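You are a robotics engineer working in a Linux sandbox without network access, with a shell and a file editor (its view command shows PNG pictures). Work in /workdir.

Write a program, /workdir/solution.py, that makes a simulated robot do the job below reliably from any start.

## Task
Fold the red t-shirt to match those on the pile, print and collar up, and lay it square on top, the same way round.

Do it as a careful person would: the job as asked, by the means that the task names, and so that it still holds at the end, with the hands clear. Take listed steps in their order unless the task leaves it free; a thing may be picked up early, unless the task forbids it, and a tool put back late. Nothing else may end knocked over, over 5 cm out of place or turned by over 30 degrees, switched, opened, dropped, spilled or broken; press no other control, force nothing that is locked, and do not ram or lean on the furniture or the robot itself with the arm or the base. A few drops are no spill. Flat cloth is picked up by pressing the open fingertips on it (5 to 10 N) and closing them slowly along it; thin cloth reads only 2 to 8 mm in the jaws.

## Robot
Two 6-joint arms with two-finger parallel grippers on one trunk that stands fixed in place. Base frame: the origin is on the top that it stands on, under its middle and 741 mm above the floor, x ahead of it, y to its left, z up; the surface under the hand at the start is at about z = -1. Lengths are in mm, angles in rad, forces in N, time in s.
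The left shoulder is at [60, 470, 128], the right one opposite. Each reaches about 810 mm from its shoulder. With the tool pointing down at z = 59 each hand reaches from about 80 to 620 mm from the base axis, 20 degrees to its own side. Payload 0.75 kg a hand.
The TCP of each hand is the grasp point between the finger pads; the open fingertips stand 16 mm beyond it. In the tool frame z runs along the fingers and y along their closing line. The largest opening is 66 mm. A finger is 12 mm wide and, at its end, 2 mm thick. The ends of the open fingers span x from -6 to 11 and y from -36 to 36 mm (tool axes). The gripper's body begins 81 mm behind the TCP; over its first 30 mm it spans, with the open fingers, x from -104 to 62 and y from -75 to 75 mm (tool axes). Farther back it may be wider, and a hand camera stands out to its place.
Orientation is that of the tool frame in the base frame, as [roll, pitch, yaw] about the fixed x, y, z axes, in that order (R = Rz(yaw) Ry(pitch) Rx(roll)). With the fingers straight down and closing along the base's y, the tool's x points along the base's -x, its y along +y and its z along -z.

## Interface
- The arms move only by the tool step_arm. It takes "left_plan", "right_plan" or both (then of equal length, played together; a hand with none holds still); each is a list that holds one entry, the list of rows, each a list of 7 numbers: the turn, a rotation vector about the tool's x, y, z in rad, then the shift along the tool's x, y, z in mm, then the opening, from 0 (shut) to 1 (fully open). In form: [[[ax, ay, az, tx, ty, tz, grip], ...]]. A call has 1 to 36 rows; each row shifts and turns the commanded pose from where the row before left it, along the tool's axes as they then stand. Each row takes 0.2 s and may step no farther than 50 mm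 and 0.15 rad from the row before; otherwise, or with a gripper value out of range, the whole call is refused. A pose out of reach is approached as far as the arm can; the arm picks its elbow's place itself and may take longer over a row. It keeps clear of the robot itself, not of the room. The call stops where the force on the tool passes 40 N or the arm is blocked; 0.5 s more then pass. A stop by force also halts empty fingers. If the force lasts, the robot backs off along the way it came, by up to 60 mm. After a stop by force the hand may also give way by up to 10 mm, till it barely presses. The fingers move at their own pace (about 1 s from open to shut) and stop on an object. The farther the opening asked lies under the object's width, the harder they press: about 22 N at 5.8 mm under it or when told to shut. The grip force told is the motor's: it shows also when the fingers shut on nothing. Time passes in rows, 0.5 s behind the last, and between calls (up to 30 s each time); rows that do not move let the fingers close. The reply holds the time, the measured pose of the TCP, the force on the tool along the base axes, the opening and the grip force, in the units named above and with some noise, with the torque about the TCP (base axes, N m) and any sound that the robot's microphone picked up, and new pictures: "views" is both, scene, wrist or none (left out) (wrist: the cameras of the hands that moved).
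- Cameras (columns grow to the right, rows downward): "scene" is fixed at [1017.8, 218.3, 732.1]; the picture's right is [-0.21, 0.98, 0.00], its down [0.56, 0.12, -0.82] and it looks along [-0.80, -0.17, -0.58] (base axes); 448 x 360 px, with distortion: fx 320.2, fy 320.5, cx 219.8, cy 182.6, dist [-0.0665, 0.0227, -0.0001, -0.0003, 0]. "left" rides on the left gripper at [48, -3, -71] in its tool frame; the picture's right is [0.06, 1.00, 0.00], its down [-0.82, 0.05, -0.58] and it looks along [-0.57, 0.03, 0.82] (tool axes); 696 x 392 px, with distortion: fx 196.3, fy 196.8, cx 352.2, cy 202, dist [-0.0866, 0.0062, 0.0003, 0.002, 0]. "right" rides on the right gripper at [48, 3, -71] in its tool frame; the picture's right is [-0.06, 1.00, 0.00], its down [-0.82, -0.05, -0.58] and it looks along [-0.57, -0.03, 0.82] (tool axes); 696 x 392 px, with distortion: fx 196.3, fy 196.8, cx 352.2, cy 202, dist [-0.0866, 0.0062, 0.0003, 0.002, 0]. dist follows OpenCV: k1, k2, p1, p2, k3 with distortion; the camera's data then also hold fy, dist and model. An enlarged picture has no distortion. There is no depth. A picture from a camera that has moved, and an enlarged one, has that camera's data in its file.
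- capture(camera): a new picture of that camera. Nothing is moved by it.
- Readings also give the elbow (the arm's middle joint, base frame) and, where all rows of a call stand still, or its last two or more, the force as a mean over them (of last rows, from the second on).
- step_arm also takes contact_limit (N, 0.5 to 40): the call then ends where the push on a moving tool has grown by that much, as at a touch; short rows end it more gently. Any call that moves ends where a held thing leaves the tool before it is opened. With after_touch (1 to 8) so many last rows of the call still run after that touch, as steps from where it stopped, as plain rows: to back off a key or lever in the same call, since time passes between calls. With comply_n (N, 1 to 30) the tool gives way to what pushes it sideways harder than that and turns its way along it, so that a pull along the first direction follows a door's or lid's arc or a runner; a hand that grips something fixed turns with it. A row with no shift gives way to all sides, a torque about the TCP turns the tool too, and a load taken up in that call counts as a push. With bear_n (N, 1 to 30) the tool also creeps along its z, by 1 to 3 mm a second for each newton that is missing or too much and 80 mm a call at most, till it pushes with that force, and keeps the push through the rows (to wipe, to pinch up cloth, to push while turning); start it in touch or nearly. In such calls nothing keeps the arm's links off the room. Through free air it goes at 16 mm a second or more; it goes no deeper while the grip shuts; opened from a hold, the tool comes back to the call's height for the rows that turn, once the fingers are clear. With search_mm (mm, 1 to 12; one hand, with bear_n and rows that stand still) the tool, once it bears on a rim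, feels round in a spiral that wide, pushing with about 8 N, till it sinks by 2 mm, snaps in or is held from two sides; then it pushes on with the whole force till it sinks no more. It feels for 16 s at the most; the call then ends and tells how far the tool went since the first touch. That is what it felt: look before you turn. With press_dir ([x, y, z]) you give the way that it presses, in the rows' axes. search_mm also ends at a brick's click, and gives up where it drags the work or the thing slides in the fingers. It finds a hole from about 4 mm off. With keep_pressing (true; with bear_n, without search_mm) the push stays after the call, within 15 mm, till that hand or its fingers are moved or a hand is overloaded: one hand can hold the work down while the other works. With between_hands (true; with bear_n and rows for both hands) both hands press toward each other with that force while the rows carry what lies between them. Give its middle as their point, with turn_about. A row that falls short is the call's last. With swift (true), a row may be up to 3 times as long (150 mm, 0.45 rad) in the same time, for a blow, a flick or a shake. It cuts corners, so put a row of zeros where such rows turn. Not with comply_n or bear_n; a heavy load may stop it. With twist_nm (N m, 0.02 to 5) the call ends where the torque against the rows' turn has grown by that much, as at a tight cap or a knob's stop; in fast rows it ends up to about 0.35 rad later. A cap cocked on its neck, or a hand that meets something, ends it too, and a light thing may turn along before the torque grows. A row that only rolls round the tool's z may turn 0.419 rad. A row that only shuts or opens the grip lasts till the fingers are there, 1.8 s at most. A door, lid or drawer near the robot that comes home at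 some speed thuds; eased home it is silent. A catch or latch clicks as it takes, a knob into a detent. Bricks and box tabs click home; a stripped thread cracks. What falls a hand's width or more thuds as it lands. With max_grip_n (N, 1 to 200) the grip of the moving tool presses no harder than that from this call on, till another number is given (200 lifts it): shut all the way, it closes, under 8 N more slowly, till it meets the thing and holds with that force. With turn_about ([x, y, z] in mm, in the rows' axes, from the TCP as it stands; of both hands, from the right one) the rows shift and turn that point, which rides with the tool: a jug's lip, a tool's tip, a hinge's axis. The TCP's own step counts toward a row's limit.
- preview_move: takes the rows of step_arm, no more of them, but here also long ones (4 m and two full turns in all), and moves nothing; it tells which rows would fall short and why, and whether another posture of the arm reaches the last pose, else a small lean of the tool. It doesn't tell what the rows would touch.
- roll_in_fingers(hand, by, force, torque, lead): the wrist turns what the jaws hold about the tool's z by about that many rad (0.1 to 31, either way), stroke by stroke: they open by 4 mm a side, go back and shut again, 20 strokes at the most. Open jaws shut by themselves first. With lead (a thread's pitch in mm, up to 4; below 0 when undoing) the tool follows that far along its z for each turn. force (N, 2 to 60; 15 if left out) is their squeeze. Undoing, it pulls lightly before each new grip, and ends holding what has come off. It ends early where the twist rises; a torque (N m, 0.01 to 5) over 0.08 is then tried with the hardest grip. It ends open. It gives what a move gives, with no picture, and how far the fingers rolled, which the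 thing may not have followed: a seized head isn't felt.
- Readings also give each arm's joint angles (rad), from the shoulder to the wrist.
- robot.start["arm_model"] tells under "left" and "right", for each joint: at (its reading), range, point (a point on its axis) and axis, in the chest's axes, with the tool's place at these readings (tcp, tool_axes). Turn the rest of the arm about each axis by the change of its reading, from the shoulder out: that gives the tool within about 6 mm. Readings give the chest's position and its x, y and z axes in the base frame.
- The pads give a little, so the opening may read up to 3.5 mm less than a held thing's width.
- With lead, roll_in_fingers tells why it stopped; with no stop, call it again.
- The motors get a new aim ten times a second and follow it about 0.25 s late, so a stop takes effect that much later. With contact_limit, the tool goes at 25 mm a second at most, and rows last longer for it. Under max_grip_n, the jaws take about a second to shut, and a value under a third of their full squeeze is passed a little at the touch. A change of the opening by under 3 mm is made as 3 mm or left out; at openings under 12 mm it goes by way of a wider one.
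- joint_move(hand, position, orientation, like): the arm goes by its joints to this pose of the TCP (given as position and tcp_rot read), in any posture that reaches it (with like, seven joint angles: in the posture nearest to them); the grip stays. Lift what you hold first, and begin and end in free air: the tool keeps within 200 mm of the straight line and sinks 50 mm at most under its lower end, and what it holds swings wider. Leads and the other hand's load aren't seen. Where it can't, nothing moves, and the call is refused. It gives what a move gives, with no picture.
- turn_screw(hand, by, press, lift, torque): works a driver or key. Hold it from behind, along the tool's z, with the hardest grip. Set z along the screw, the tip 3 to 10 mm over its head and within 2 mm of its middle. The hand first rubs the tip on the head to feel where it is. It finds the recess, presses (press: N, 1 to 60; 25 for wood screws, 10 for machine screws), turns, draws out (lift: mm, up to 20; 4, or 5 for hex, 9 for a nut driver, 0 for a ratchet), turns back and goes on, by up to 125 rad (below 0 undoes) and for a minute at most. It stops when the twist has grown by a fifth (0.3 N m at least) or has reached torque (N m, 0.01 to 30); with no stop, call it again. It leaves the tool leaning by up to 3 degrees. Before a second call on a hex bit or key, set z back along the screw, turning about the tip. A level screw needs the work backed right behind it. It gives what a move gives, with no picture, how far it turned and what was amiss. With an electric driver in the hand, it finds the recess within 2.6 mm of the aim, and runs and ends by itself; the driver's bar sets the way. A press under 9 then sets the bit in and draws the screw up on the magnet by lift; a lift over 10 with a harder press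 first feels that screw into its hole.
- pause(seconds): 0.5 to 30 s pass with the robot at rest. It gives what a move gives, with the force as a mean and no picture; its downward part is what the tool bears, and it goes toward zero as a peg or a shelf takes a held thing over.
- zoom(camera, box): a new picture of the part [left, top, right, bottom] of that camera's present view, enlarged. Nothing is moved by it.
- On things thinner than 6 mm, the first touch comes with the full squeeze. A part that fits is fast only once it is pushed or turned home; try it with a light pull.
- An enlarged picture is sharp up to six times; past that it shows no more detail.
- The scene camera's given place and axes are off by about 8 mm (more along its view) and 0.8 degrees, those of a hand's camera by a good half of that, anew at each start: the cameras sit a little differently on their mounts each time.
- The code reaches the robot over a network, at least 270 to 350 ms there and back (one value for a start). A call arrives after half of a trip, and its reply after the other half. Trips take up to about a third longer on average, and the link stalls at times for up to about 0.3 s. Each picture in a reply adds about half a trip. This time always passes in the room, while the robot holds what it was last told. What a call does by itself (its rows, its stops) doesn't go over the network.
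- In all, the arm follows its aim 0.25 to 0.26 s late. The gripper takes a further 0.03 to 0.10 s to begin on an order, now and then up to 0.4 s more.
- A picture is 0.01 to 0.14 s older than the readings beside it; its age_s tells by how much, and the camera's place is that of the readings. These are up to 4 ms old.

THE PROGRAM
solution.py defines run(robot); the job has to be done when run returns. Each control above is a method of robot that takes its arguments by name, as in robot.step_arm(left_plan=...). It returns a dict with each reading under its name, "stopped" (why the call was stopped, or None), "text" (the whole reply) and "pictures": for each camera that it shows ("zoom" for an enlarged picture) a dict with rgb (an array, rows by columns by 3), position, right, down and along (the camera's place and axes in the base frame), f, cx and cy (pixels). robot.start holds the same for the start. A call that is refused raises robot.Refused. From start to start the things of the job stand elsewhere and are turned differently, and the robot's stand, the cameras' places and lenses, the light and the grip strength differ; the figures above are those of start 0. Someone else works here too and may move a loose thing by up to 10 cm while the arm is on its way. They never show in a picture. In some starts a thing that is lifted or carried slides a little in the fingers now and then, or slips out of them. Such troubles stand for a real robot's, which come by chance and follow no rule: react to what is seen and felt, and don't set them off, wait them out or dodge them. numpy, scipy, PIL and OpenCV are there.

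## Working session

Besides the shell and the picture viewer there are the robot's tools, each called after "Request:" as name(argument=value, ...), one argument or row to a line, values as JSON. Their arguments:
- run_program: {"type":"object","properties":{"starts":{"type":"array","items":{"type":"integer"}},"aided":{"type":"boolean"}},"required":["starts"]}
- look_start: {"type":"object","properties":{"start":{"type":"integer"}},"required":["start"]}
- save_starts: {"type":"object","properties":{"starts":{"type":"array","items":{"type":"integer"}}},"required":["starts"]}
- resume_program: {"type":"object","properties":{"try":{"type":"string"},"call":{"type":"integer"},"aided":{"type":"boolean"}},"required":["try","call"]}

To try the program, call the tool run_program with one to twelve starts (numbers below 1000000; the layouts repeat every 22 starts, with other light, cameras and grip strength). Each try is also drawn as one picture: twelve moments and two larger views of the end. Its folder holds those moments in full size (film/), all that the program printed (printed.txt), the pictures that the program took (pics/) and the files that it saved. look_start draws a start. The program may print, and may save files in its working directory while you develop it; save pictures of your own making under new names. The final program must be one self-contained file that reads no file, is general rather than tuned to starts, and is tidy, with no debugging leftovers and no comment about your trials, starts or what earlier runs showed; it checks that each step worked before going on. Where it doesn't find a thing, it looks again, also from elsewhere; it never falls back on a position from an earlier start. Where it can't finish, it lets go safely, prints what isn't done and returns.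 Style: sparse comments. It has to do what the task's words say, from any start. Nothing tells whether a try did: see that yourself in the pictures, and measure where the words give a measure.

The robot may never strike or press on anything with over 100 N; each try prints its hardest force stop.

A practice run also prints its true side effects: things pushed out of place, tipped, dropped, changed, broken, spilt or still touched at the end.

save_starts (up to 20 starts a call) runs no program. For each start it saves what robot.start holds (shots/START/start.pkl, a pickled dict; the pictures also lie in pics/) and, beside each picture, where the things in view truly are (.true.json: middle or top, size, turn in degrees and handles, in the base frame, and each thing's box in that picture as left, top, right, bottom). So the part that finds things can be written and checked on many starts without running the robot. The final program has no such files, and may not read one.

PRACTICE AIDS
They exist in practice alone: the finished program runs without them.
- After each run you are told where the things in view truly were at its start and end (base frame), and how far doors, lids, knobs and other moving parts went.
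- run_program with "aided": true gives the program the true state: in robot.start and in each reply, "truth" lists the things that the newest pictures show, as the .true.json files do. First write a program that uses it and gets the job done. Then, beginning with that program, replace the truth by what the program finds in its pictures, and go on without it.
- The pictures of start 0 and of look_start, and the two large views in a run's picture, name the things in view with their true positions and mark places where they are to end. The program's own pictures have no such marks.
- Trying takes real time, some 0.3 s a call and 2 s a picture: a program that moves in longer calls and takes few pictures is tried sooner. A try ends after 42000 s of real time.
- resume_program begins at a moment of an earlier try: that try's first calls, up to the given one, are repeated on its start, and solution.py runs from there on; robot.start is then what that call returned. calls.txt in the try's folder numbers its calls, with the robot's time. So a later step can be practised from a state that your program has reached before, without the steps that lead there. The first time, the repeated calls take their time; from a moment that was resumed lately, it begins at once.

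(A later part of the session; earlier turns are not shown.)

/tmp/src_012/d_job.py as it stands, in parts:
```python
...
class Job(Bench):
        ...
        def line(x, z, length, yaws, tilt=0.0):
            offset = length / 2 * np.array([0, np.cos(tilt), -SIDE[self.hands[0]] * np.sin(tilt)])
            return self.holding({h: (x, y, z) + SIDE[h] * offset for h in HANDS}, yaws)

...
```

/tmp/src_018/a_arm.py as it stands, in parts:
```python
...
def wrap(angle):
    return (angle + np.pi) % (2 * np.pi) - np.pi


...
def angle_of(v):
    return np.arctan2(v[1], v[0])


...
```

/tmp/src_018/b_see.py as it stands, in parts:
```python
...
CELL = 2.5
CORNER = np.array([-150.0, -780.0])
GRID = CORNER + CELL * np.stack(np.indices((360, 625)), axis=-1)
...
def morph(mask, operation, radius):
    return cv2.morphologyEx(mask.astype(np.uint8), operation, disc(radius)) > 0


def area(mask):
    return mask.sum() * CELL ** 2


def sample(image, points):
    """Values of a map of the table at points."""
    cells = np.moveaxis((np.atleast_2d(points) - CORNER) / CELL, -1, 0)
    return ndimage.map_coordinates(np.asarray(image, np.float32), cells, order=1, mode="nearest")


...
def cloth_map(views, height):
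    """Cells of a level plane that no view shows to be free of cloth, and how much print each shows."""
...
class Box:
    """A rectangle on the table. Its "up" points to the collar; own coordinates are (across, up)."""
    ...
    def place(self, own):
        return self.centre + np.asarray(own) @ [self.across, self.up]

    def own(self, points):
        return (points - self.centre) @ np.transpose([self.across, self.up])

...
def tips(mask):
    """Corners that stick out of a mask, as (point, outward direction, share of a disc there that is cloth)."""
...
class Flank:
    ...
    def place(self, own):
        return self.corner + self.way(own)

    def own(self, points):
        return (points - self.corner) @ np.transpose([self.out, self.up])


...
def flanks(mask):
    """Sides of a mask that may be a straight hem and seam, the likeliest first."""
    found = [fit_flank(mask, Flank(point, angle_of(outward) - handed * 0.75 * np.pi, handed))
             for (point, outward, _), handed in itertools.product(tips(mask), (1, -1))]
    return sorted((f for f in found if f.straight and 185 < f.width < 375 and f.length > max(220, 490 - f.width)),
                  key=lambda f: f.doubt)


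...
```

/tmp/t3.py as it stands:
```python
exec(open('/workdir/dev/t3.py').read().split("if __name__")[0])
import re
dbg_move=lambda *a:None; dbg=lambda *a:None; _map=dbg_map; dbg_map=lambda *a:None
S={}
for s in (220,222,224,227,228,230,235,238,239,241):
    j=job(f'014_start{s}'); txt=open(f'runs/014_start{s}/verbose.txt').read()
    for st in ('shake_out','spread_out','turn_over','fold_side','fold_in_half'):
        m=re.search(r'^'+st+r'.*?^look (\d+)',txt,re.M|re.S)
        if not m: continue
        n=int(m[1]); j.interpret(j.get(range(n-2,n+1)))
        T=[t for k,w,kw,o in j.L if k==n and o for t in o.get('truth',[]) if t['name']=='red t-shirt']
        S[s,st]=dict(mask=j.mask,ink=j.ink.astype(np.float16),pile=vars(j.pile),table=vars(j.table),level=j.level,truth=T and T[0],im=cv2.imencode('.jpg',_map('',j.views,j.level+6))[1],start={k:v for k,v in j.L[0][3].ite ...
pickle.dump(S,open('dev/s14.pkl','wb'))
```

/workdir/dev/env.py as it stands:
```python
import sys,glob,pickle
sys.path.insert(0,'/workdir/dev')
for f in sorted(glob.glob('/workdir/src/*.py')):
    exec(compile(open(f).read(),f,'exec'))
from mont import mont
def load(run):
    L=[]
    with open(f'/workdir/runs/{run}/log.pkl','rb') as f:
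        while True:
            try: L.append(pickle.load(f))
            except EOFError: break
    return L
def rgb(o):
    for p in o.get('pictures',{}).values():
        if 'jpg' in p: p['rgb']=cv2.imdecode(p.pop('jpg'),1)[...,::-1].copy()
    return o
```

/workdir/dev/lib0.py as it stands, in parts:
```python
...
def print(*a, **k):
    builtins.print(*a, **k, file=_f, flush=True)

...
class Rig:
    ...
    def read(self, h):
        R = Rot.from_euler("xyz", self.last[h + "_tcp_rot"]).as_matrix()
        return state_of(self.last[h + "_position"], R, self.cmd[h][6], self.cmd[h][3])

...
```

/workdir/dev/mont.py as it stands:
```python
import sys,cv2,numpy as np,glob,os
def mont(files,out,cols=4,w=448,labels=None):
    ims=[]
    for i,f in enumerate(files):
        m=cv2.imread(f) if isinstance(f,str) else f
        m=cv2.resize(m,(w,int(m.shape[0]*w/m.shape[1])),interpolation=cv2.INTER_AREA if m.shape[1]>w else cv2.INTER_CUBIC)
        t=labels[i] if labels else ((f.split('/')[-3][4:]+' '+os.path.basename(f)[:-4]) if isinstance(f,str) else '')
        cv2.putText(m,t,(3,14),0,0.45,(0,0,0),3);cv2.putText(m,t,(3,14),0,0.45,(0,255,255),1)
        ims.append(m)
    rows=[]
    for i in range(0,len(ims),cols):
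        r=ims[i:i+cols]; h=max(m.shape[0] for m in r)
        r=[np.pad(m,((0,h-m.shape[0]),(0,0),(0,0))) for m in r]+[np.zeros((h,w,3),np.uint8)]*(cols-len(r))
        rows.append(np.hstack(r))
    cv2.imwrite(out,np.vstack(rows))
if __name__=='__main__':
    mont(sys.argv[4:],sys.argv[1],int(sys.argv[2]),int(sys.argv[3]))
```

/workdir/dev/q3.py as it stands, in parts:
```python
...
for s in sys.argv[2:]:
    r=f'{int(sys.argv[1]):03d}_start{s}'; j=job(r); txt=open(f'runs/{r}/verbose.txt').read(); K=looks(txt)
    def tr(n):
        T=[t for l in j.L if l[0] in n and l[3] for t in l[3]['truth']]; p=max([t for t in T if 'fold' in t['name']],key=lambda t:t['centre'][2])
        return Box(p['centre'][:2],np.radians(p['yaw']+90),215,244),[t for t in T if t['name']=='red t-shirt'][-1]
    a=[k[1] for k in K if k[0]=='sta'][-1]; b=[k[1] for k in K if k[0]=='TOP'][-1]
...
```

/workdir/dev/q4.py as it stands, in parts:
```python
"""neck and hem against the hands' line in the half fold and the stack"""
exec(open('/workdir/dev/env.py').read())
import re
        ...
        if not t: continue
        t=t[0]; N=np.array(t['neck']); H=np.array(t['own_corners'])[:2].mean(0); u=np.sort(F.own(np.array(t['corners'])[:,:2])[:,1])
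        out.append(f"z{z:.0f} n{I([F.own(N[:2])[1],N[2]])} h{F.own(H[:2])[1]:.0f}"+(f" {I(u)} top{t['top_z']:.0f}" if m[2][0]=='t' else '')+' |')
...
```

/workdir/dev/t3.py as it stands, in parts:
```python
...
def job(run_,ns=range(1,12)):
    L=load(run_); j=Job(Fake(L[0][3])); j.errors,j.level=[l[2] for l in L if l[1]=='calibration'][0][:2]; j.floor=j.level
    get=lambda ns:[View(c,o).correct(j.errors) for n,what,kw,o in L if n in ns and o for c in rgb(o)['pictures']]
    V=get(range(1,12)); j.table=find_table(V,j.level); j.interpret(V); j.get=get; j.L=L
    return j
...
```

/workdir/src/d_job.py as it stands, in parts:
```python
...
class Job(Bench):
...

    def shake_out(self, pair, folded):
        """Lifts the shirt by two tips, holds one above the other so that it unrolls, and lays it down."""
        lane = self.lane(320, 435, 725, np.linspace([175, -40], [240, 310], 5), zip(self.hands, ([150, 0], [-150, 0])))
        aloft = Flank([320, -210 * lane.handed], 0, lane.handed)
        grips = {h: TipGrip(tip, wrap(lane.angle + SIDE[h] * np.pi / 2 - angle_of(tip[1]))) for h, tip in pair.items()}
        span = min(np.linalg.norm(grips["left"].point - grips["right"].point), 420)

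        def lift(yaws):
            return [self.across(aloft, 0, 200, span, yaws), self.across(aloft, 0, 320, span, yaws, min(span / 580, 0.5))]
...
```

View /workdir/pics/a.png

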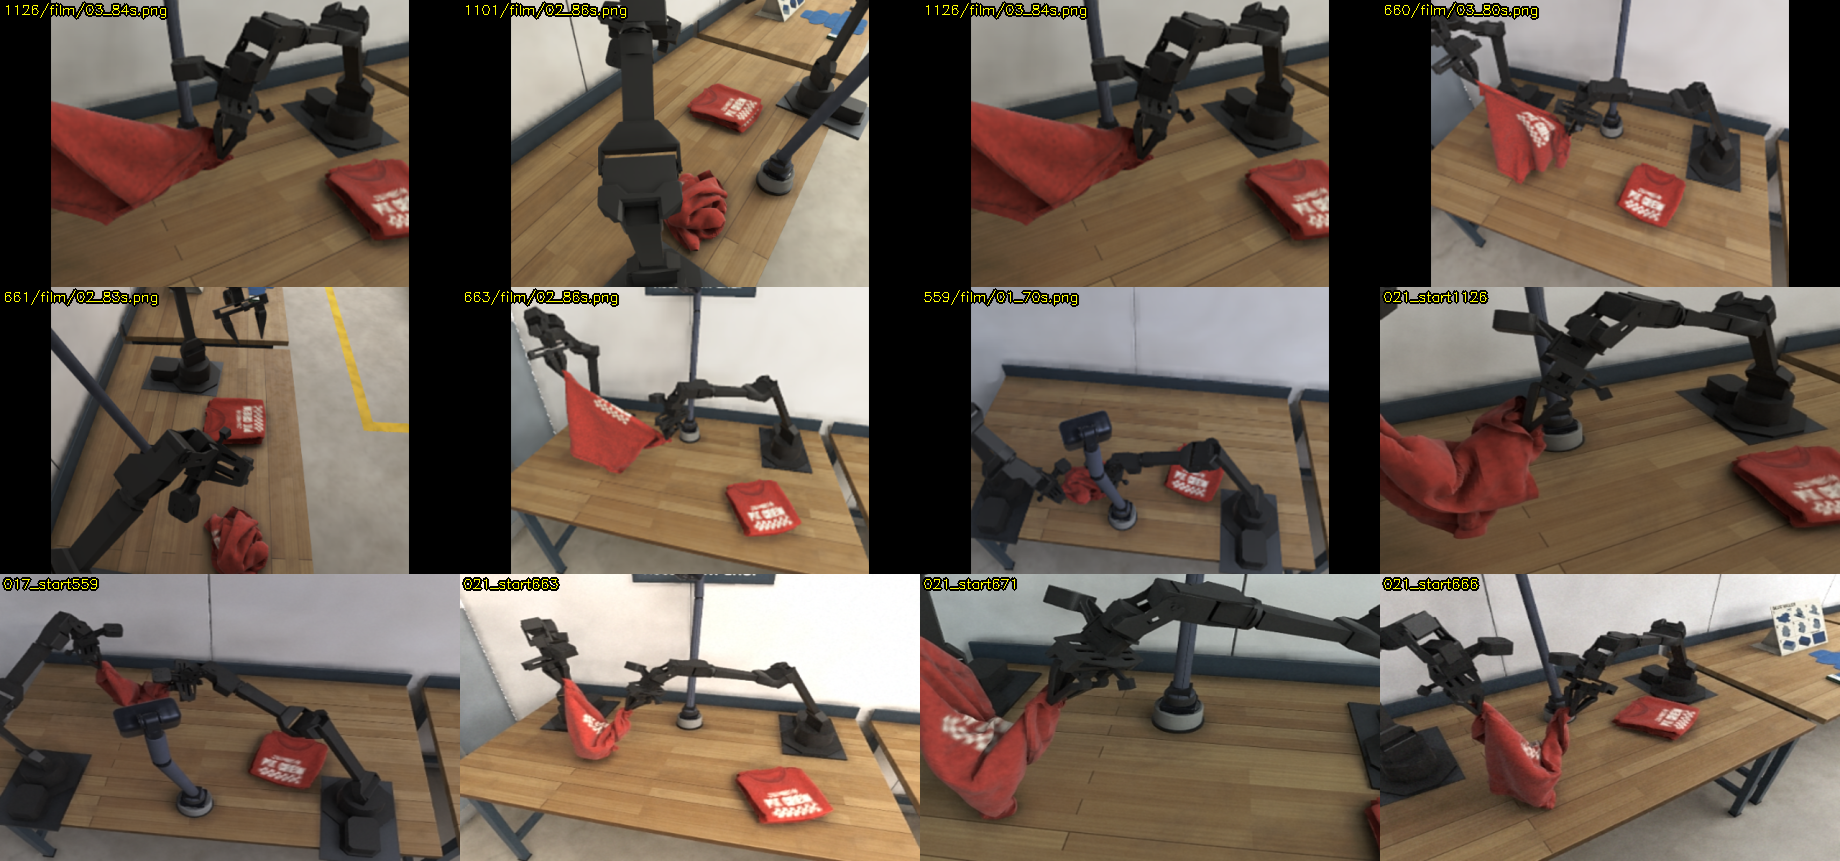

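```bash
cd /workdir && cat > dev/q5.py <<'EOF'
"""first tip grips in the heap's frame, against outcome"""
exec(open('/workdir/dev/env.py').read())
import re
I=lambda a:str(np.round(a).astype(int).tolist()).replace(' ','')
for d in sorted(sum((glob.glob(f'runs/{a}_start*') for a in sys.argv[1:]),[])):
    r=d[5:]; txt=open(d+'/verbose.txt').read()
    if 'shake_out' not in txt: continue
    m=re.search(r'\[(\d+)\] carry<shake_out',txt)
    if not m: continue
    n=int(m[1]); L={k:o for k,w,kw,o in load(r) if o and k<n+8}
    pre=txt[:m.start()]
    T=[t for k in sorted(L) if k<=n-4 for t in L[k].get('truth',[]) if t['name']=='red t-shirt']
    if not T: continue
    C=np.array(T[-1]['own_corners'])[:,:2]; F=Box(C[2],angle_of(C[2]-C[1]))
    plan=eval(re.findall(r"^plan .* (\{'left[^{}]*\})$",pre,re.M)[-1])
    h=min(plan,key=lambda h:np.linalg.norm(plan[h][:2]-C[2])); s=np.array(plan[h])
    def meas(k):
        l=re.search(rf'^\[{k}\] .*',txt,re.M)[0]; g=re.search(rf'\| {h[0]} \[([^\]]+)\] e\[([^\]]+)\] F\[[^\]]+\] w([\d.]+)',l)
        p=np.array(g[1].split(),float)+np.array(g[2].split(),float); return I(F.own(p[:2]))+f' w{g[3]}'
    A=re.search(r'^look \d+ area ([\d.]+)',txt[m.start():],re.M)
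    pr=re.findall(r'^pairs (.*)',pre,re.M)
    try: print(r[:3],r[9:],'draw'*('draw_in' in pre),h[0],I(F.own(s[:2])),'yaw',round(np.degrees(wrap(s[3]-F.angle))),'lean',(F.own(F.centre+s[4:6])).round(2),meas(n-2),meas(n-1),'area',A and round(float(A[1])/1000),[p[0] for p in eval(pr[-1])] if pr else '')
    except Exception as e: print(r,e)
EOF
python3 dev/q5.py 013 014 015 016 017 021
```

```text
015 330  l [-12,4] yaw -162 lean [ 0.25 -0.76] [-15,7] w47.2 [-19,-2] w3.9 area 110 [40, 20, -20]
015 331  l [-12,-1] yaw -160 lean [ 0.17 -0.47] [-8,3] w48.1 [-16,0] w5.6 area 106 [51, 26, -24]
015 333  l [-15,2] yaw -160 lean [ 0.17 -0.47] [-14,2] w47.7 [-17,1] w4.6 area 109 [32, -6, -39]
015 334  l [-14,1] yaw -149 lean [ 0.42 -0.68] [-15,3] w48.1 [-24,-5] w3.7 area 110 [62, 31, -20]
015 336  l [-15,3] yaw -173 lean [ 0.05 -0.4 ] [-14,5] w47.0 [-18,3] w4.4 area 106 [47, 14, -33]
015 337  l [-14,-2] yaw -159 lean [ 0.21 -0.56] [-9,1] w47.3 [-20,-5] w4.7 area 109 [69, 31, -21]
015 339  r [-4,0] yaw 172 lean [-0.02 -0.2 ] [4,-8] w7.3 [-5,5] w6.4 area 116 [28, -10, -35]
015 341  l [-14,3] yaw -173 lean [ 0.06 -0.5 ] [-13,4] w46.8 [-14,8] w4.7 area 110 [34, -10, -47]
015 342 draw l [-5,1] yaw 170 lean [-0.06 -0.3 ] [-1,0] w49.0 [-5,7] w4.2 area 107 [187, 76, 50]
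015 344  l [-18,5] yaw 170 lean [-0.06 -0.29] [-13,5] w48.1 [-17,11] w4.2 area 104 [25, -6, -18]
015 346  l [-12,2] yaw -173 lean [ 0.05 -0.4 ] [-12,3] w45.9 [-11,5] w5.2 area 109 [44, 19, -27]
015 347  l [-12,0] yaw -176 lean [ 0.02 -0.3 ] [-10,2] w47.6 [-21,-1] w4.8 area 109 [42, -21, -47]
016 440  l [-12,4] yaw -148 lean [ 0.42 -0.68] [-16,5] w47.0 [-19,-3] w4.0 area 109 [41, 19, -35]
016 441  l [-14,1] yaw -173 lean [ 0.06 -0.5 ] [-13,5] w46.6 [-20,-2] w6.2 area 106 [56, 23, -31]
016 443  l [-14,2] yaw -172 lean [ 0.09 -0.59] [-5,5] w46.1 [-20,1] w4.8 area 109 [31, 3, -39]
016 444  l [-17,1] yaw -149 lean [ 0.42 -0.68] [-11,5] w47.9 [-23,-4] w3.6 area 110 [52, 4, -34]
016 446  l [-14,3] yaw -174 lean [ 0.03 -0.29] [-14,5] w45.9 [-19,5] w5.6 area 111 [31, -5, -50]
016 447  l [-12,-3] yaw -147 lean [ 0.32 -0.5 ] [-13,-15] w3.6 [-18,-6] w3.6 area 110 [66, 37, -21]
016 449 draw r [0,-10] yaw 142 lean [-0.18 -0.24] [-1,-10] w48.0 [3,-11] w3.5 area 123 [186, 160, 78]
016 451  l [-13,4] yaw -180 lean [ 0.01 -0.3 ] [-10,0] w47.3 [-15,9] w4.5 area 106 [32, -12, -50]
016 452  l [-9,6] yaw -179 lean [ 0.01 -0.3 ] [-10,4] w45.9 [-15,8] w4.1 area 109 [29, -9, -48]
016 453  r [-14,0] yaw 164 lean [-0.05 -0.19] [-19,1] w45.5 [-15,6] w3.3 area 119 [46, 26, -33]
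016 458  l [-12,-9] yaw -153 lean [ 0.35 -0.72] [-13,-11] w46.9 [-17,-18] w6.8 area 64 [52, 37, -17]
016 460  l [-14,1] yaw 178 lean [-0.01 -0.3 ] [-14,5] w47.0 [-11,7] w3.5 area 103 [25, -25, -43]
017 552  l [-16,0] yaw -177 lean [ 0.01 -0.3 ] [-11,-2] w48.0 [-21,2] w4.0 area 111 [29, 13, -48]
017 555  l [-13,3] yaw 165 lean [-0.08 -0.29] [-12,-1] w46.9 [-12,7] w4.9 area 106 [34, -15, -21]
017 558  l [-8,0] yaw 172 lean [-0.04 -0.3 ] [-6,-5] w47.6 [-15,4] w5.6 area 106 [19, -9, -53]
017 559  r [-3,3] yaw 166 lean [-0.04 -0.2 ] [-7,-2] w45.8 [-1,8] w4.3 area 60 [37, 6, -42]
017 560  l [-18,0] yaw -134 lean [ 0.22 -0.21] [-15,-4] w46.8 [-18,6] w3.9 area 103 [33, 2, -13]
017 563  r [-12,1] yaw 161 lean [-0.06 -0.19] [-15,-2] w46.6 [-14,7] w4.1 area 119 [79, 39, -53]
017 564  l [-12,6] yaw 171 lean [-0.05 -0.29] [-10,1] w48.0 [-13,11] w4.0 area 107 [15, -23, -57]
017 565  l [-11,6] yaw -170 lean [ 0.05 -0.29] [-9,2] w46.2 [-17,9] w3.7 area 106 [46, 10, -33]
017 566  l [-13,-1] yaw -169 lean [ 0.08 -0.39] [-9,-3] w46.2 [-16,1] w4.3 area 108 [29, 20, -25]
017 567  l [-13,-1] yaw -172 lean [ 0.04 -0.29] [-10,-4] w47.3 [-17,1] w4.8 area 107 [30, -39, -51]
017 569  l [-11,2] yaw -179 lean [ 0.01 -0.5 ] [-2,-4] w48.1 [-17,-2] w4.7 area 110 [51, 14, -28]
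017 571  l [-12,3] yaw -163 lean [ 0.09 -0.29] [-9,0] w46.1 [-16,1] w4.0 area 108 [43, 5, -40]
021 1101 draw r [1,-12] yaw 151 lean [-0.15 -0.27] [-1,-10] w48.4 [2,-14] w4.4 area 120 [235, 138, 128]
021 1126  l [-16,-3] yaw -177 lean [ 0.02 -0.3 ] [-15,-7] w46.4 [-24,-2] w4.0 area 59 [36, -14, -47]
021 660  l [-103,-45] yaw -139 lean [ 0.53 -0.61] [-102,-48] w46.2 [-96,-40] w6.1 area 75 [33, 28, -18]
021 661  l [-14,0] yaw -166 lean [ 0.12 -0.49] [-15,-3] w46.2 [-19,2] w3.5 area 110 [64, 27, -38]
021 663  l [-14,2] yaw -171 lean [ 0.1  -0.59] [-9,-5] w46.1 [-21,0] w6.2 area 110 [49, 17, -34]
021 664  l [-14,2] yaw -154 lean [ 0.36 -0.71] [-6,1] w48.1 [-17,-1] w4.1 area 108 [52, 7, -33]
021 666  l [-16,4] yaw -170 lean [ 0.05 -0.3 ] [-14,-2] w47.7 [-17,8] w4.0 area 106 [44, -15, -43]
021 667  l [-15,-2] yaw -162 lean [ 0.19 -0.57] [-10,-4] w47.4 [-18,-3] w5.1 area 111 [72, 20, -17]
021 671  l [-13,4] yaw -180 lean [ 0.01 -0.3 ] [-12,1] w47.3 [-13,10] w4.1 area 110 [31, -11, -52]
021 672 draw l [-14,4] yaw -174 lean [ 0.03 -0.3 ] [-12,0] w49.0 [-15,11] w4.9 area 105 [197, 45, 36]
021 678  l [-16,1] yaw -154 lean [ 0.31 -0.63] [-10,0] w45.8 [-22,-3] w3.8 area 108 [56, 19, -33]
021 680  l [-12,4] yaw -177 lean [ 0.01 -0.29] [-8,-1] w47.5 [-14,8] w5.3 area 107 [40, -4, -43]
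```

```bash
cd /workdir && cat > dev/q6.py <<'EOF'
"""features of the heap's tips"""
exec(open('/workdir/dev/t3.py').read().split("if __name__")[0])
import re
dbg=lambda *a:None; dbg_map=lambda *a:None
out=[]
for d in sorted(sum((glob.glob(f'runs/{a}_start*') for a in sys.argv[2:]),[])):
    r=d[5:]
    try: j=job(r)
    except Exception as e: print(r,e); continue
    T=[t for l in j.L[:12] if l[3] for t in l[3].get('truth',[]) if t['name']=='red t-shirt'][0]
    C=np.array(T['own_corners']+[T['neck']])[:,:2]
    ink = sum(cloth_map(j.views, j.level + z)[1] for z in (10, 25, 40)) * morph(j.mask, cv2.MORPH_DILATE, 10)
    out.append((r,j.mask,ink.astype(np.float16),C))
pickle.dump(out,open(sys.argv[1],'wb'))
EOF
python3 dev/q6.py /tmp/tips_a.pkl 015 016 & python3 dev/q6.py /tmp/tips_b.pkl 017 021; wait
cat > /tmp/t11.py <<'EOF'
exec(open('/workdir/dev/env.py').read())
ims=[];labs=[]
for r,mask,ink,C in pickle.load(open('/tmp/tips_a.pkl','rb'))+pickle.load(open('/tmp/tips_b.pkl','rb')):
    near=cv2.GaussianBlur(ink.astype(np.float32),(0,0),45/CELL); mx=near.max(); near/=mx+1e-3
    print(r[9:],f'{mx:.3f}',*sorted(f"{'hHcCn'[np.linalg.norm(C-t[0],axis=1).argmin()]}{np.linalg.norm(C-t[0],axis=1).min():.0f}:s{t[2]:.2f},p{sample(near,t[0])[0]:.2f}" for t in tips(mask)))
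EOF
python3 /tmp/t11.py
```

```text
330 0.106 C107:s0.41,p0.39 C25:s0.30,p0.00 c25:s0.34,p0.04 h22:s0.36,p0.01 n22:s0.28,p0.27
331 0.109 C26:s0.27,p0.00 c22:s0.33,p0.03 c53:s0.42,p0.01 h17:s0.36,p0.00 n106:s0.41,p0.44 n20:s0.27,p0.35
333 0.096 C28:s0.31,p0.00 C98:s0.41,p0.27 H58:s0.41,p0.02 c25:s0.34,p0.04 h21:s0.36,p0.00 n20:s0.30,p0.34
334 0.127 C24:s0.28,p0.00 c20:s0.33,p0.04 h16:s0.35,p0.00 n109:s0.40,p0.36 n19:s0.26,p0.35
336 0.094 C106:s0.41,p0.33 C28:s0.30,p0.00 H58:s0.42,p0.02 c26:s0.34,p0.04 h22:s0.37,p0.00 n21:s0.29,p0.33
337 0.105 C33:s0.27,p0.00 H55:s0.41,p0.01 c22:s0.33,p0.03 h17:s0.38,p0.00 n108:s0.41,p0.45 n14:s0.28,p0.39
339 0.123 C35:s0.28,p0.01 C91:s0.36,p0.22 H64:s0.42,p0.04 c17:s0.36,p0.05 h27:s0.35,p0.02 n15:s0.30,p0.40
341 0.083 C108:s0.40,p0.32 C28:s0.30,p0.00 c26:s0.35,p0.05 h21:s0.36,p0.00 n16:s0.28,p0.39
342 0.101 C36:s0.28,p0.00 c25:s0.33,p0.03 c67:s0.41,p0.01 h27:s0.37,p0.00 n104:s0.41,p0.45 n14:s0.29,p0.34
344 0.087 C24:s0.29,p0.02 c27:s0.37,p0.04 h16:s0.36,p0.02 n38:s0.41,p0.79 n41:s0.31,p0.31
346 0.104 C25:s0.29,p0.00 H56:s0.42,p0.02 c21:s0.33,p0.04 h18:s0.35,p0.00 n109:s0.41,p0.39 n22:s0.27,p0.31
347 0.120 C109:s0.40,p0.37 C27:s0.30,p0.02 c21:s0.31,p0.05 c54:s0.41,p0.04 h20:s0.37,p0.02 n14:s0.27,p0.48
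440 0.109 C25:s0.30,p0.00 c25:s0.34,p0.03 h20:s0.38,p0.01 n107:s0.40,p0.43 n19:s0.27,p0.28
441 0.108 C22:s0.28,p0.00 C92:s0.42,p0.20 c21:s0.34,p0.03 h15:s0.35,p0.00 n21:s0.29,p0.35
443 0.092 C103:s0.41,p0.33 C28:s0.31,p0.00 c25:s0.35,p0.04 h23:s0.36,p0.01 n20:s0.27,p0.34
444 0.129 C25:s0.28,p0.00 c26:s0.32,p0.03 c50:s0.42,p0.02 h13:s0.37,p0.00 n101:s0.40,p0.43 n21:s0.27,p0.35
446 0.092 C28:s0.30,p0.00 c26:s0.34,p0.05 c53:s0.42,p0.05 h20:s0.37,p0.02 n45:s0.32,p0.32 n98:s0.42,p0.46
447 0.114 C33:s0.27,p0.00 H55:s0.41,p0.01 c23:s0.33,p0.03 h19:s0.36,p0.00 n108:s0.40,p0.48 n13:s0.27,p0.37
449 0.104 C32:s0.30,p0.02 C89:s0.42,p0.23 c20:s0.35,p0.06 h28:s0.35,p0.03 n18:s0.29,p0.39
451 0.113 C106:s0.41,p0.30 C28:s0.30,p0.01 c25:s0.34,p0.06 h22:s0.37,p0.02 n17:s0.28,p0.41
452 0.120 C29:s0.30,p0.03 c25:s0.34,p0.06 h27:s0.34,p0.03 n103:s0.40,p0.42 n19:s0.27,p0.40
453 0.123 C29:s0.28,p0.01 c22:s0.33,p0.06 h21:s0.35,p0.02 n16:s0.29,p0.41
458 0.121 C27:s0.26,p0.00 c13:s0.32,p0.04 h15:s0.35,p0.01 n110:s0.39,p0.47 n18:s0.23,p0.32
460 0.091 C107:s0.41,p0.27 C27:s0.30,p0.00 c22:s0.36,p0.06 c50:s0.42,p0.05 h20:s0.36,p0.02 n17:s0.31,p0.41
552 0.128 C25:s0.30,p0.02 c24:s0.34,p0.06 h19:s0.37,p0.02 n48:s0.29,p0.31 n97:s0.41,p0.48
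555 0.068 C26:s0.26,p0.00 c24:s0.39,p0.05 c52:s0.42,p0.03 h18:s0.35,p0.01 n22:s0.29,p0.39 n76:s0.40,p0.60
558 0.111 C105:s0.39,p0.30 C30:s0.29,p0.04 c18:s0.36,p0.07 h24:s0.34,p0.03 n18:s0.25,p0.44
559 0.132 C35:s0.27,p0.01 C94:s0.42,p0.26 H65:s0.42,p0.04 c20:s0.36,p0.05 h27:s0.35,p0.01 n18:s0.29,p0.38
560 0.079 C106:s0.41,p0.21 C25:s0.29,p0.05 c25:s0.34,p0.06 c47:s0.41,p0.03 h18:s0.35,p0.03 n23:s0.31,p0.49
563 0.143 C103:s0.41,p0.29 C32:s0.27,p0.01 c23:s0.32,p0.05 h21:s0.35,p0.01 n16:s0.28,p0.41
564 0.105 C27:s0.31,p0.03 C97:s0.42,p0.20 c25:s0.38,p0.05 h22:s0.37,p0.03 n40:s0.36,p0.34
565 0.111 C33:s0.29,p0.00 c27:s0.33,p0.06 c53:s0.41,p0.04 h28:s0.35,p0.01 n105:s0.40,p0.42 n18:s0.26,p0.37
566 0.111 C25:s0.29,p0.00 H56:s0.42,p0.03 c20:s0.35,p0.06 h18:s0.35,p0.01 n105:s0.41,p0.44 n20:s0.24,p0.33
567 0.098 C27:s0.30,p0.03 H56:s0.42,p0.04 c22:s0.34,p0.05 h18:s0.36,p0.02 n110:s0.40,p0.41 n12:s0.28,p0.52
569 0.097 C27:s0.27,p0.00 c21:s0.34,p0.03 h20:s0.35,p0.00 n107:s0.41,p0.35 n19:s0.26,p0.40
571 0.145 C109:s0.40,p0.38 C30:s0.28,p0.01 H61:s0.42,p0.02 c24:s0.35,p0.05 h22:s0.36,p0.01 n14:s0.27,p0.41
1101 0.150 C34:s0.29,p0.00 C93:s0.37,p0.28 c21:s0.35,p0.04 h30:s0.37,p0.01 n18:s0.28,p0.37
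1126 0.139 C21:s0.28,p0.01 c22:s0.32,p0.06 h11:s0.36,p0.01 n108:s0.39,p0.38 n16:s0.26,p0.46
660 0.110 C107:s0.41,p0.45 C27:s0.28,p0.00 c14:s0.37,p0.03 h21:s0.37,p0.00 n22:s0.26,p0.27
661 0.124 C30:s0.27,p0.00 c21:s0.32,p0.04 h17:s0.36,p0.00 n110:s0.41,p0.40 n18:s0.27,p0.37
663 0.098 C101:s0.40,p0.32 C33:s0.27,p0.00 c25:s0.35,p0.04 h24:s0.35,p0.00 n16:s0.27,p0.35
664 0.125 C24:s0.27,p0.00 c25:s0.32,p0.03 c50:s0.41,p0.02 h14:s0.37,p0.00 n19:s0.29,p0.36 n98:s0.41,p0.46
666 0.099 C108:s0.41,p0.33 C26:s0.30,p0.00 H58:s0.42,p0.03 c28:s0.33,p0.05 h20:s0.36,p0.01 n20:s0.31,p0.38
667 0.113 C32:s0.27,p0.00 H55:s0.41,p0.01 c25:s0.32,p0.03 h19:s0.36,p0.00 n108:s0.41,p0.44 n14:s0.28,p0.42
671 0.120 C31:s0.29,p0.01 C92:s0.41,p0.19 H59:s0.42,p0.04 c25:s0.34,p0.07 h22:s0.36,p0.02 n26:s0.31,p0.38
672 0.110 C36:s0.27,p0.00 c22:s0.34,p0.03 c64:s0.41,p0.01 h26:s0.37,p0.00 n103:s0.40,p0.45 n16:s0.27,p0.33
678 0.130 C27:s0.27,p0.00 c23:s0.32,p0.03 h16:s0.35,p0.00 n104:s0.41,p0.44 n18:s0.29,p0.32
680 0.083 C105:s0.40,p0.25 C32:s0.29,p0.00 c25:s0.34,p0.05 h23:s0.36,p0.01 n27:s0.32,p0.35
```

```bash
cd /workdir && cat > dev/q7.py <<'EOF'
"""all flanks of all cached looks, marked true or false"""
exec(open('/workdir/dev/env.py').read())
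ims=[];labs=[]
for f in sorted(glob.glob('runs/*/masks.pkl')):
    for m in pickle.load(open(f,'rb')):
        M=m['mask']
        if not M.any() or not m['truth'] or m['stage'] not in sys.argv[1].split(','): continue
        H=np.array(m['truth']['own_corners'])[:2,:2]
        def true(f):
            o=f.own(H); return abs(o[:,1]).max()<35
        F=flanks(M); ink=area((m['ink']>.4)&M)
        usual=F and true(F[0]) and F[0].doubt<14
        if usual and '-a' not in sys.argv: continue
        print(f[5:8],f[14:-10],m['n'],m['stage'][:5],round(area(M)/1000),round(ink/1000),*[f"{'T' if true(x) else 'f'}:w{x.width:.0f},l{x.length:.0f},d{x.doubt:.0f}" for x in F[:4]])
        im=cv2.imread(f"{f[:-10]}/m{m['n']:03d}_look.jpg"); mir=m['pile']['centre'][1]<0
        px = lambda p: tuple(map(int,np.round(((np.asarray(p)[:2] - CORNER) / CELL * 2 + .5)[::-1])))
        for x in F[:1]: cv2.line(im,px(x.corner),px(x.place([-x.width,0])),(255,0,0),3)
        ims.append(im[130:630,210:770] if not mir else im[130:630,480:1040]); labs.append(f"{f[14:-10]} {m['n']} {m['stage'][:5]}")
mont(ims[:40],'pics/a.png',6,300,labs[:40])
EOF
python3 dev/q7.py shake_out,draw_in
```

```text
015 330 52 shake 83 0 T:w207,l435,d33 f:w209,l494,d38 f:w208,l435,d38
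015 330 62 shake 114 7
015 330 71 draw_ 90 1 f:w333,l366,d10 f:w333,l366,d10
015 336 60 shake 108 6
015 341 52 shake 86 0
015 342 30 draw_ 43 0
015 346 50 draw_ 101 0 f:w216,l422,d35
015 346 58 draw_ 95 0 f:w247,l395,d32
015 346 68 shake 98 3
016 441 60 shake 79 0 T:w297,l424,d17
016 446 60 shake 78 0 T:w253,l426,d18
016 446 70 shake 61 0
016 446 80 shake 58 0
016 449 22 draw_ 47 0 f:w203,l362,d42
016 458 24 shake 64 0
016 458 34 shake 62 0
016 458 44 shake 43 0
017 559 25 shake 60 0
017 559 36 shake 84 1 f:w226,l365,d34
017 559 52 shake 117 10 f:w245,l402,d25
017 559 62 draw_ 98 8
017 559 73 shake 119 10
017 559 166 shake 81 5 f:w300,l279,d10 f:w311,l272,d19 T:w237,l329,d35
017 560 52 draw_ 94 6 T:w353,l329,d14 f:w311,l359,d16
017 560 75 draw_ 79 5
017 560 86 shake 122 11
017 560 119 shake 44 0
017 560 129 draw_ 45 0
021 1101 32 draw_ 47 0 f:w210,l364,d41
021 1126 25 shake 59 0
021 1126 36 shake 91 11 f:w213,l427,d32
021 660 25 shake 75 0 f:w342,l265,d14 f:w339,l278,d16 f:w282,l281,d27 f:w208,l325,d38
021 660 46 shake 102 3 f:w263,l322,d17 f:w263,l322,d17
021 666 78 shake 30 0
021 672 32 draw_ 41 0
```

View /workdir/pics/a.png

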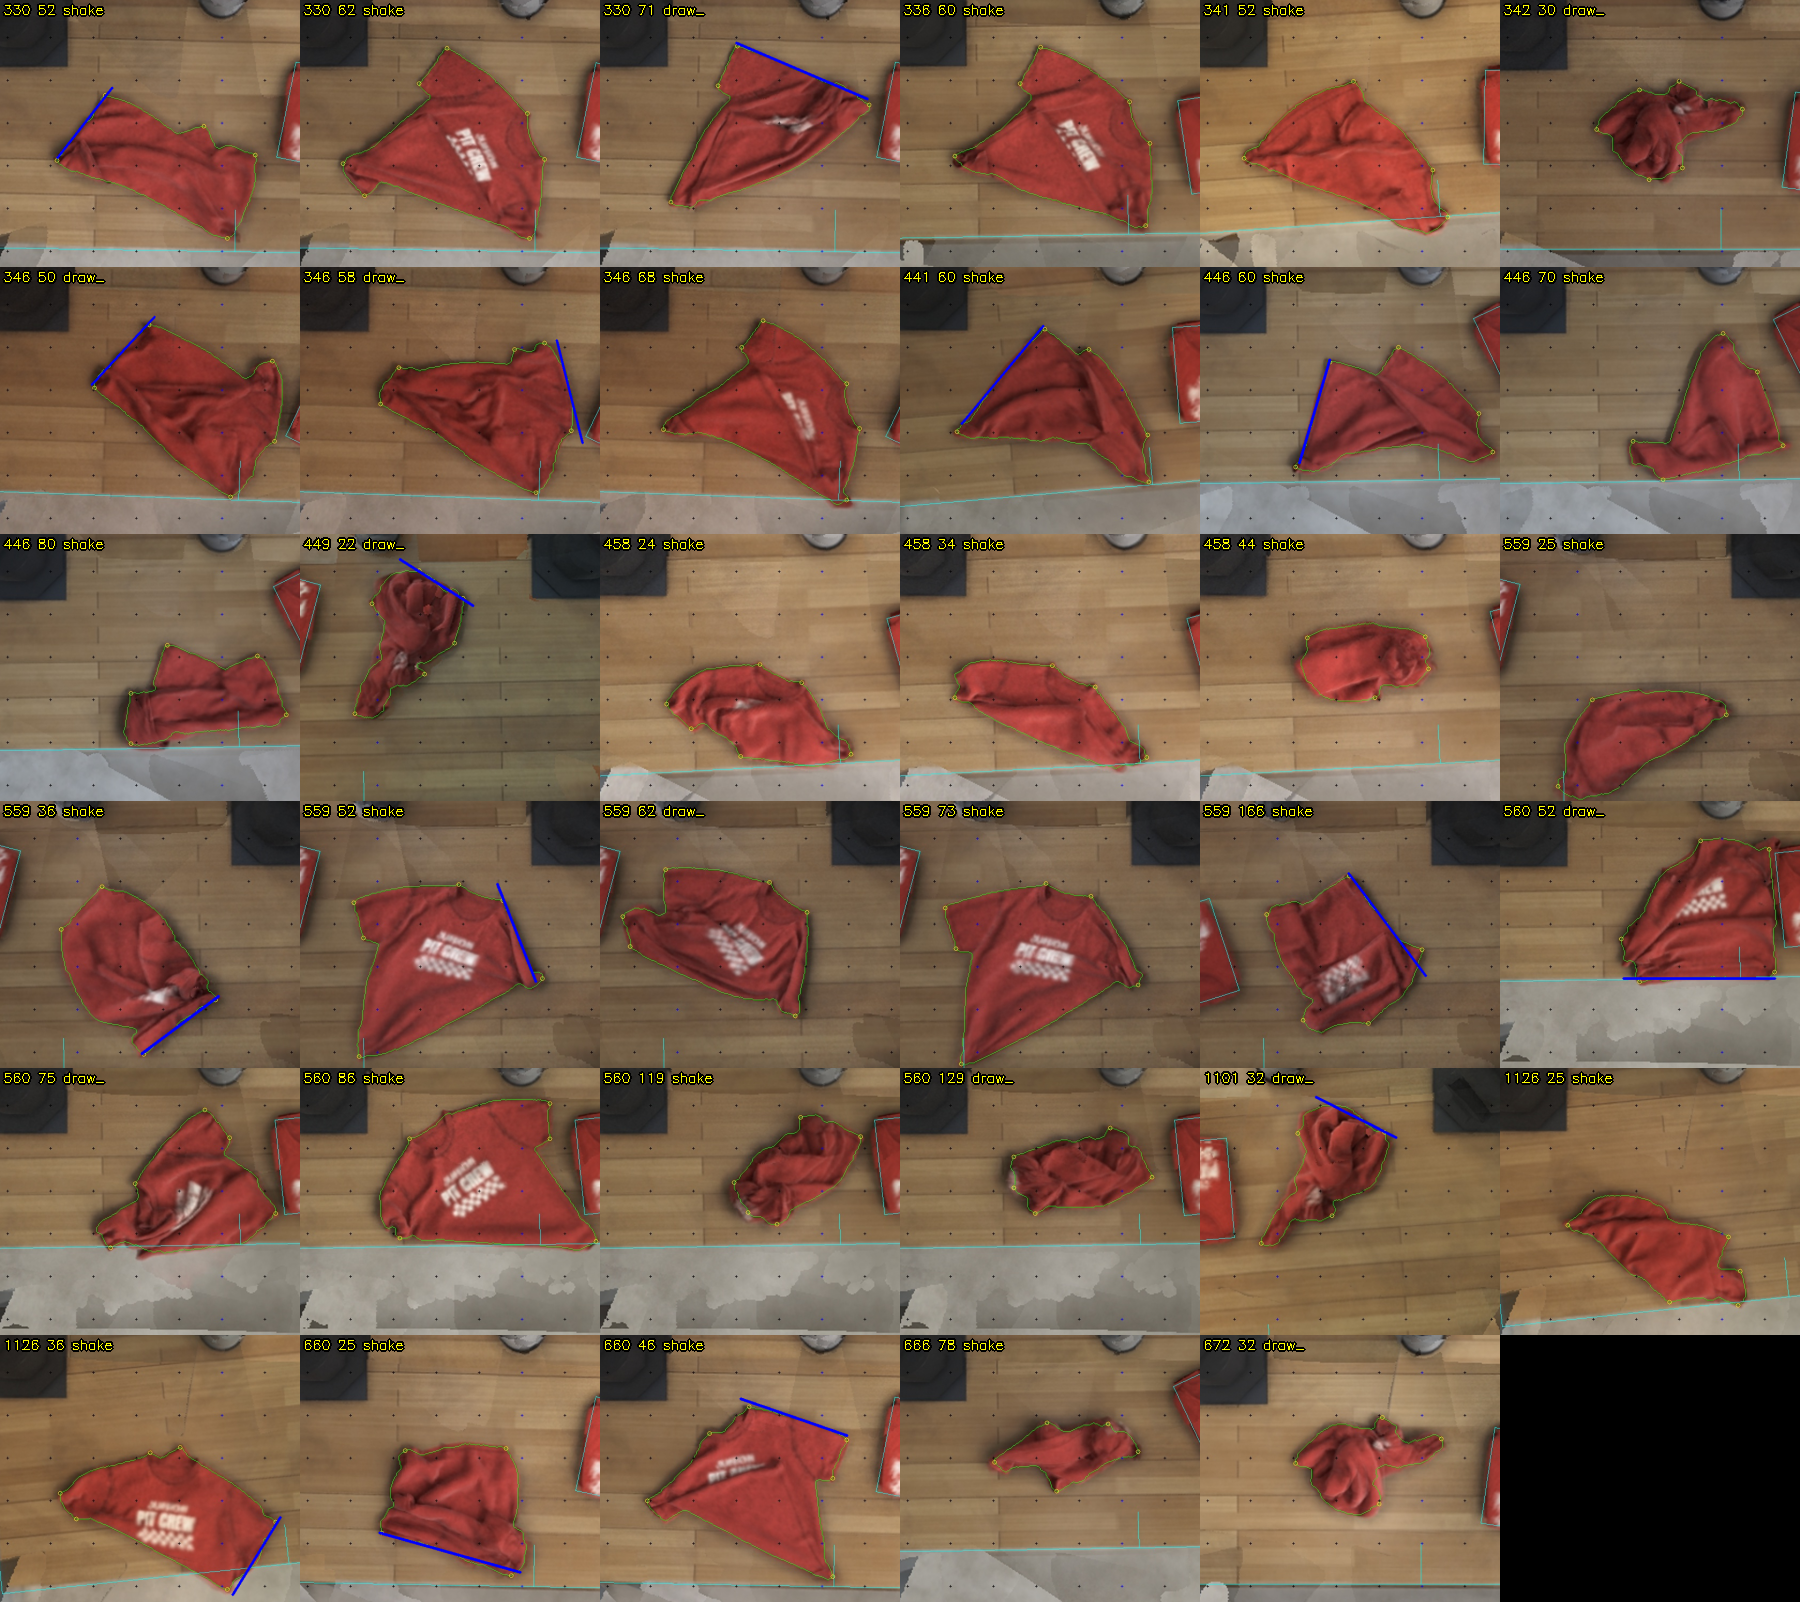

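```bash
cd /workdir && cat > dev/q8.py <<'EOF'
exec(open('/workdir/dev/env.py').read())
rows=[]
for f in sorted(glob.glob('runs/*/masks.pkl')):
    for m in pickle.load(open(f,'rb')):
        M=m['mask']
        if not M.any() or not m['truth']: continue
        H=np.array(m['truth']['own_corners'])[:2,:2]; ink=(m['ink']>.4)&M
        for k,x in enumerate(flanks(M)[:2]):
            out,up=x.own(GRID[M]).T
            ws=[np.ptp(out[abs(up-r)<5]) for r in range(30,190,15)]
            iu=x.own(GRID[ink])[:,1]
            rows.append((abs(x.own(H)[:,1]).max()<35,m['stage'][:6],k,f"{f[14:-10]}/{m['n']}",x.width,x.length,x.doubt,np.ptp(ws),(iu<190).sum()*6.25,np.ptp(out[up>190])-x.width,area(M)/1000))
import collections
for T in (True,False):
  for st in 'shake_ draw_i spread turn_o'.split():
    R=[r for r in rows if r[0]==T and r[1]==st and (r[2]==0 or not T)]
    if not R: continue
    print(T,st,len(R)); A=np.array([r[4:] for r in R])
    if T: print(np.percentile(A,[0,10,50,90,100],axis=0).round())
    for r in R:
        if (not T and r[6]<30) or (T and st=='shake_' and (r[7]>25 or r[6]>12 or r[8]>0 or r[9]<70)): print('   ',r[3],np.round(r[4:]))
EOF
python3 dev/q8.py
```

```text
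True shake_ 54
[[207. 294.   2.   3.   0. -95.  78.]
 [333. 300.   3.   6.   0.  57. 104.]
 [345. 307.   4.  10.   0. 120. 109.]
 [348. 399.   6.  28.   0. 137. 119.]
 [349. 465.  33.  92.   0. 156. 132.]]
    330/52 [207. 435.  33.  36.   0.  33.  83.]
    341/62 [315. 465.   7.  30.   0.  36. 126.]
    441/60 [297. 424.  17.  92.   0. -95.  79.]
    443/52 [303. 419.   8.  85.   0. -89.  83.]
    446/60 [253. 426.  18.  69.   0. -31.  78.]
    458/54 [337. 455.   2.  43.   0.  38. 132.]
True draw_i 1
[[ 353.  329.   14.   60. 3319.  -66.   94.]
 [ 353.  329.   14.   60. 3319.  -66.   94.]
 [ 353.  329.   14.   60. 3319.  -66.   94.]
 [ 353.  329.   14.   60. 3319.  -66.   94.]
 [ 353.  329.   14.   60. 3319.  -66.   94.]]
True spread 46
[[ 319.  297.    2.    6.    0.   29.   91.]
 [ 330.  359.    2.   10.    0.   49.  116.]
 [ 338.  411.    6.   20.    0.   74.  134.]
 [ 345.  438.   12.   34. 3031.  103.  142.]
 [ 367.  446.   17.   67. 5638.  121.  147.]]
True turn_o 53
[[197. 354.   4.   2.   0.  16.  68.]
 [247. 432.  11.   5.   0.  78. 121.]
 [269. 459.  15.  12.   0.  97. 133.]
 [287. 472.  21.  37.   0. 129. 138.]
 [351. 477.  42. 117.   6. 143. 145.]]
False shake_ 10
    559/52 [ 245.  402.   25.   97. 7588.  119.  117.]
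    559/166 [ 300.  279.   10.   58. 4819.   37.   81.]
    559/166 [ 311.  272.   19.    8. 5031.    3.   81.]
    660/25 [342. 265.  14.  60.   0. -56.  75.]
    660/25 [339. 278.  16.  50.   0. -62.  75.]
    660/46 [ 263.  322.   17.   67. 2725.  204.  102.]
    660/46 [ 263.  322.   17.   63. 2744.  203.  102.]
False draw_i 7
    330/71 [ 333.  366.   10.  101. 1344.  -66.   90.]
    330/71 [ 333.  366.   10.  101. 1344.  -66.   90.]
    560/52 [ 311.  359.   16.   23. 4544.   -2.   94.]
False spread 11
    336/79 [344. 414.   4.  19.   0.  67. 134.]
    342/49 [341. 434.   6.  14.   0.  68. 140.]
    342/49 [341. 434.  15.  16.   0.  68. 140.]
    443/61 [322. 436.  12.  35.   0.   0. 126.]
    458/63 [309. 378.  14.  25.   0.  23. 113.]
    458/63 [350. 310.  14.  27.   0.  63. 113.]
    560/66 [ 327.  372.   12.   45. 7694.   32.  114.]
    565/35 [ 257.  446.   22.  224. 8106.  242.  131.]
    660/56 [355. 292.  17.  59.   0.  26. 106.]
    660/56 [281. 390.  26.  44.   0.  31. 106.]
    666/36 [ 336.  369.   11.   53. 6712.   37.  120.]
False turn_o 17
    346/42 [231. 453.  29.   7.   0. 118. 116.]
    443/42 [222. 435.  29.  50.   0. 139. 115.]
    443/42 [221. 438.  30.  43.   0. 135. 115.]
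    443/70 [263. 441.  20. 157.   0. 236. 136.]
    449/59 [269. 477.  16.  97.   0. 134. 125.]
    449/59 [269. 477.  16.  97.   0. 134. 125.]
    453/59 [251. 476.  18.  15.   0. 131. 131.]
    453/59 [250. 476.  27.  15.   0. 130. 131.]
    458/72 [277. 405.  23.  50.   0.  60. 116.]
    559/104 [264. 467.  26.  27.   0. 112. 135.]
    567/55 [ 251.  396.   19.  189. 9256.  235.  127.]
    1126/66 [356. 379.   6.  11.   0. 156. 146.]
    1126/66 [352. 380.   8.  10.   0. 161. 146.]
    660/66 [ 253.  372.   20.  205. 2356.  206.  120.]
    660/66 [281. 434.  21.  92.   0.  62. 120.]
    660/76 [274. 473.  26.  81. 669. -53.  87.]
```

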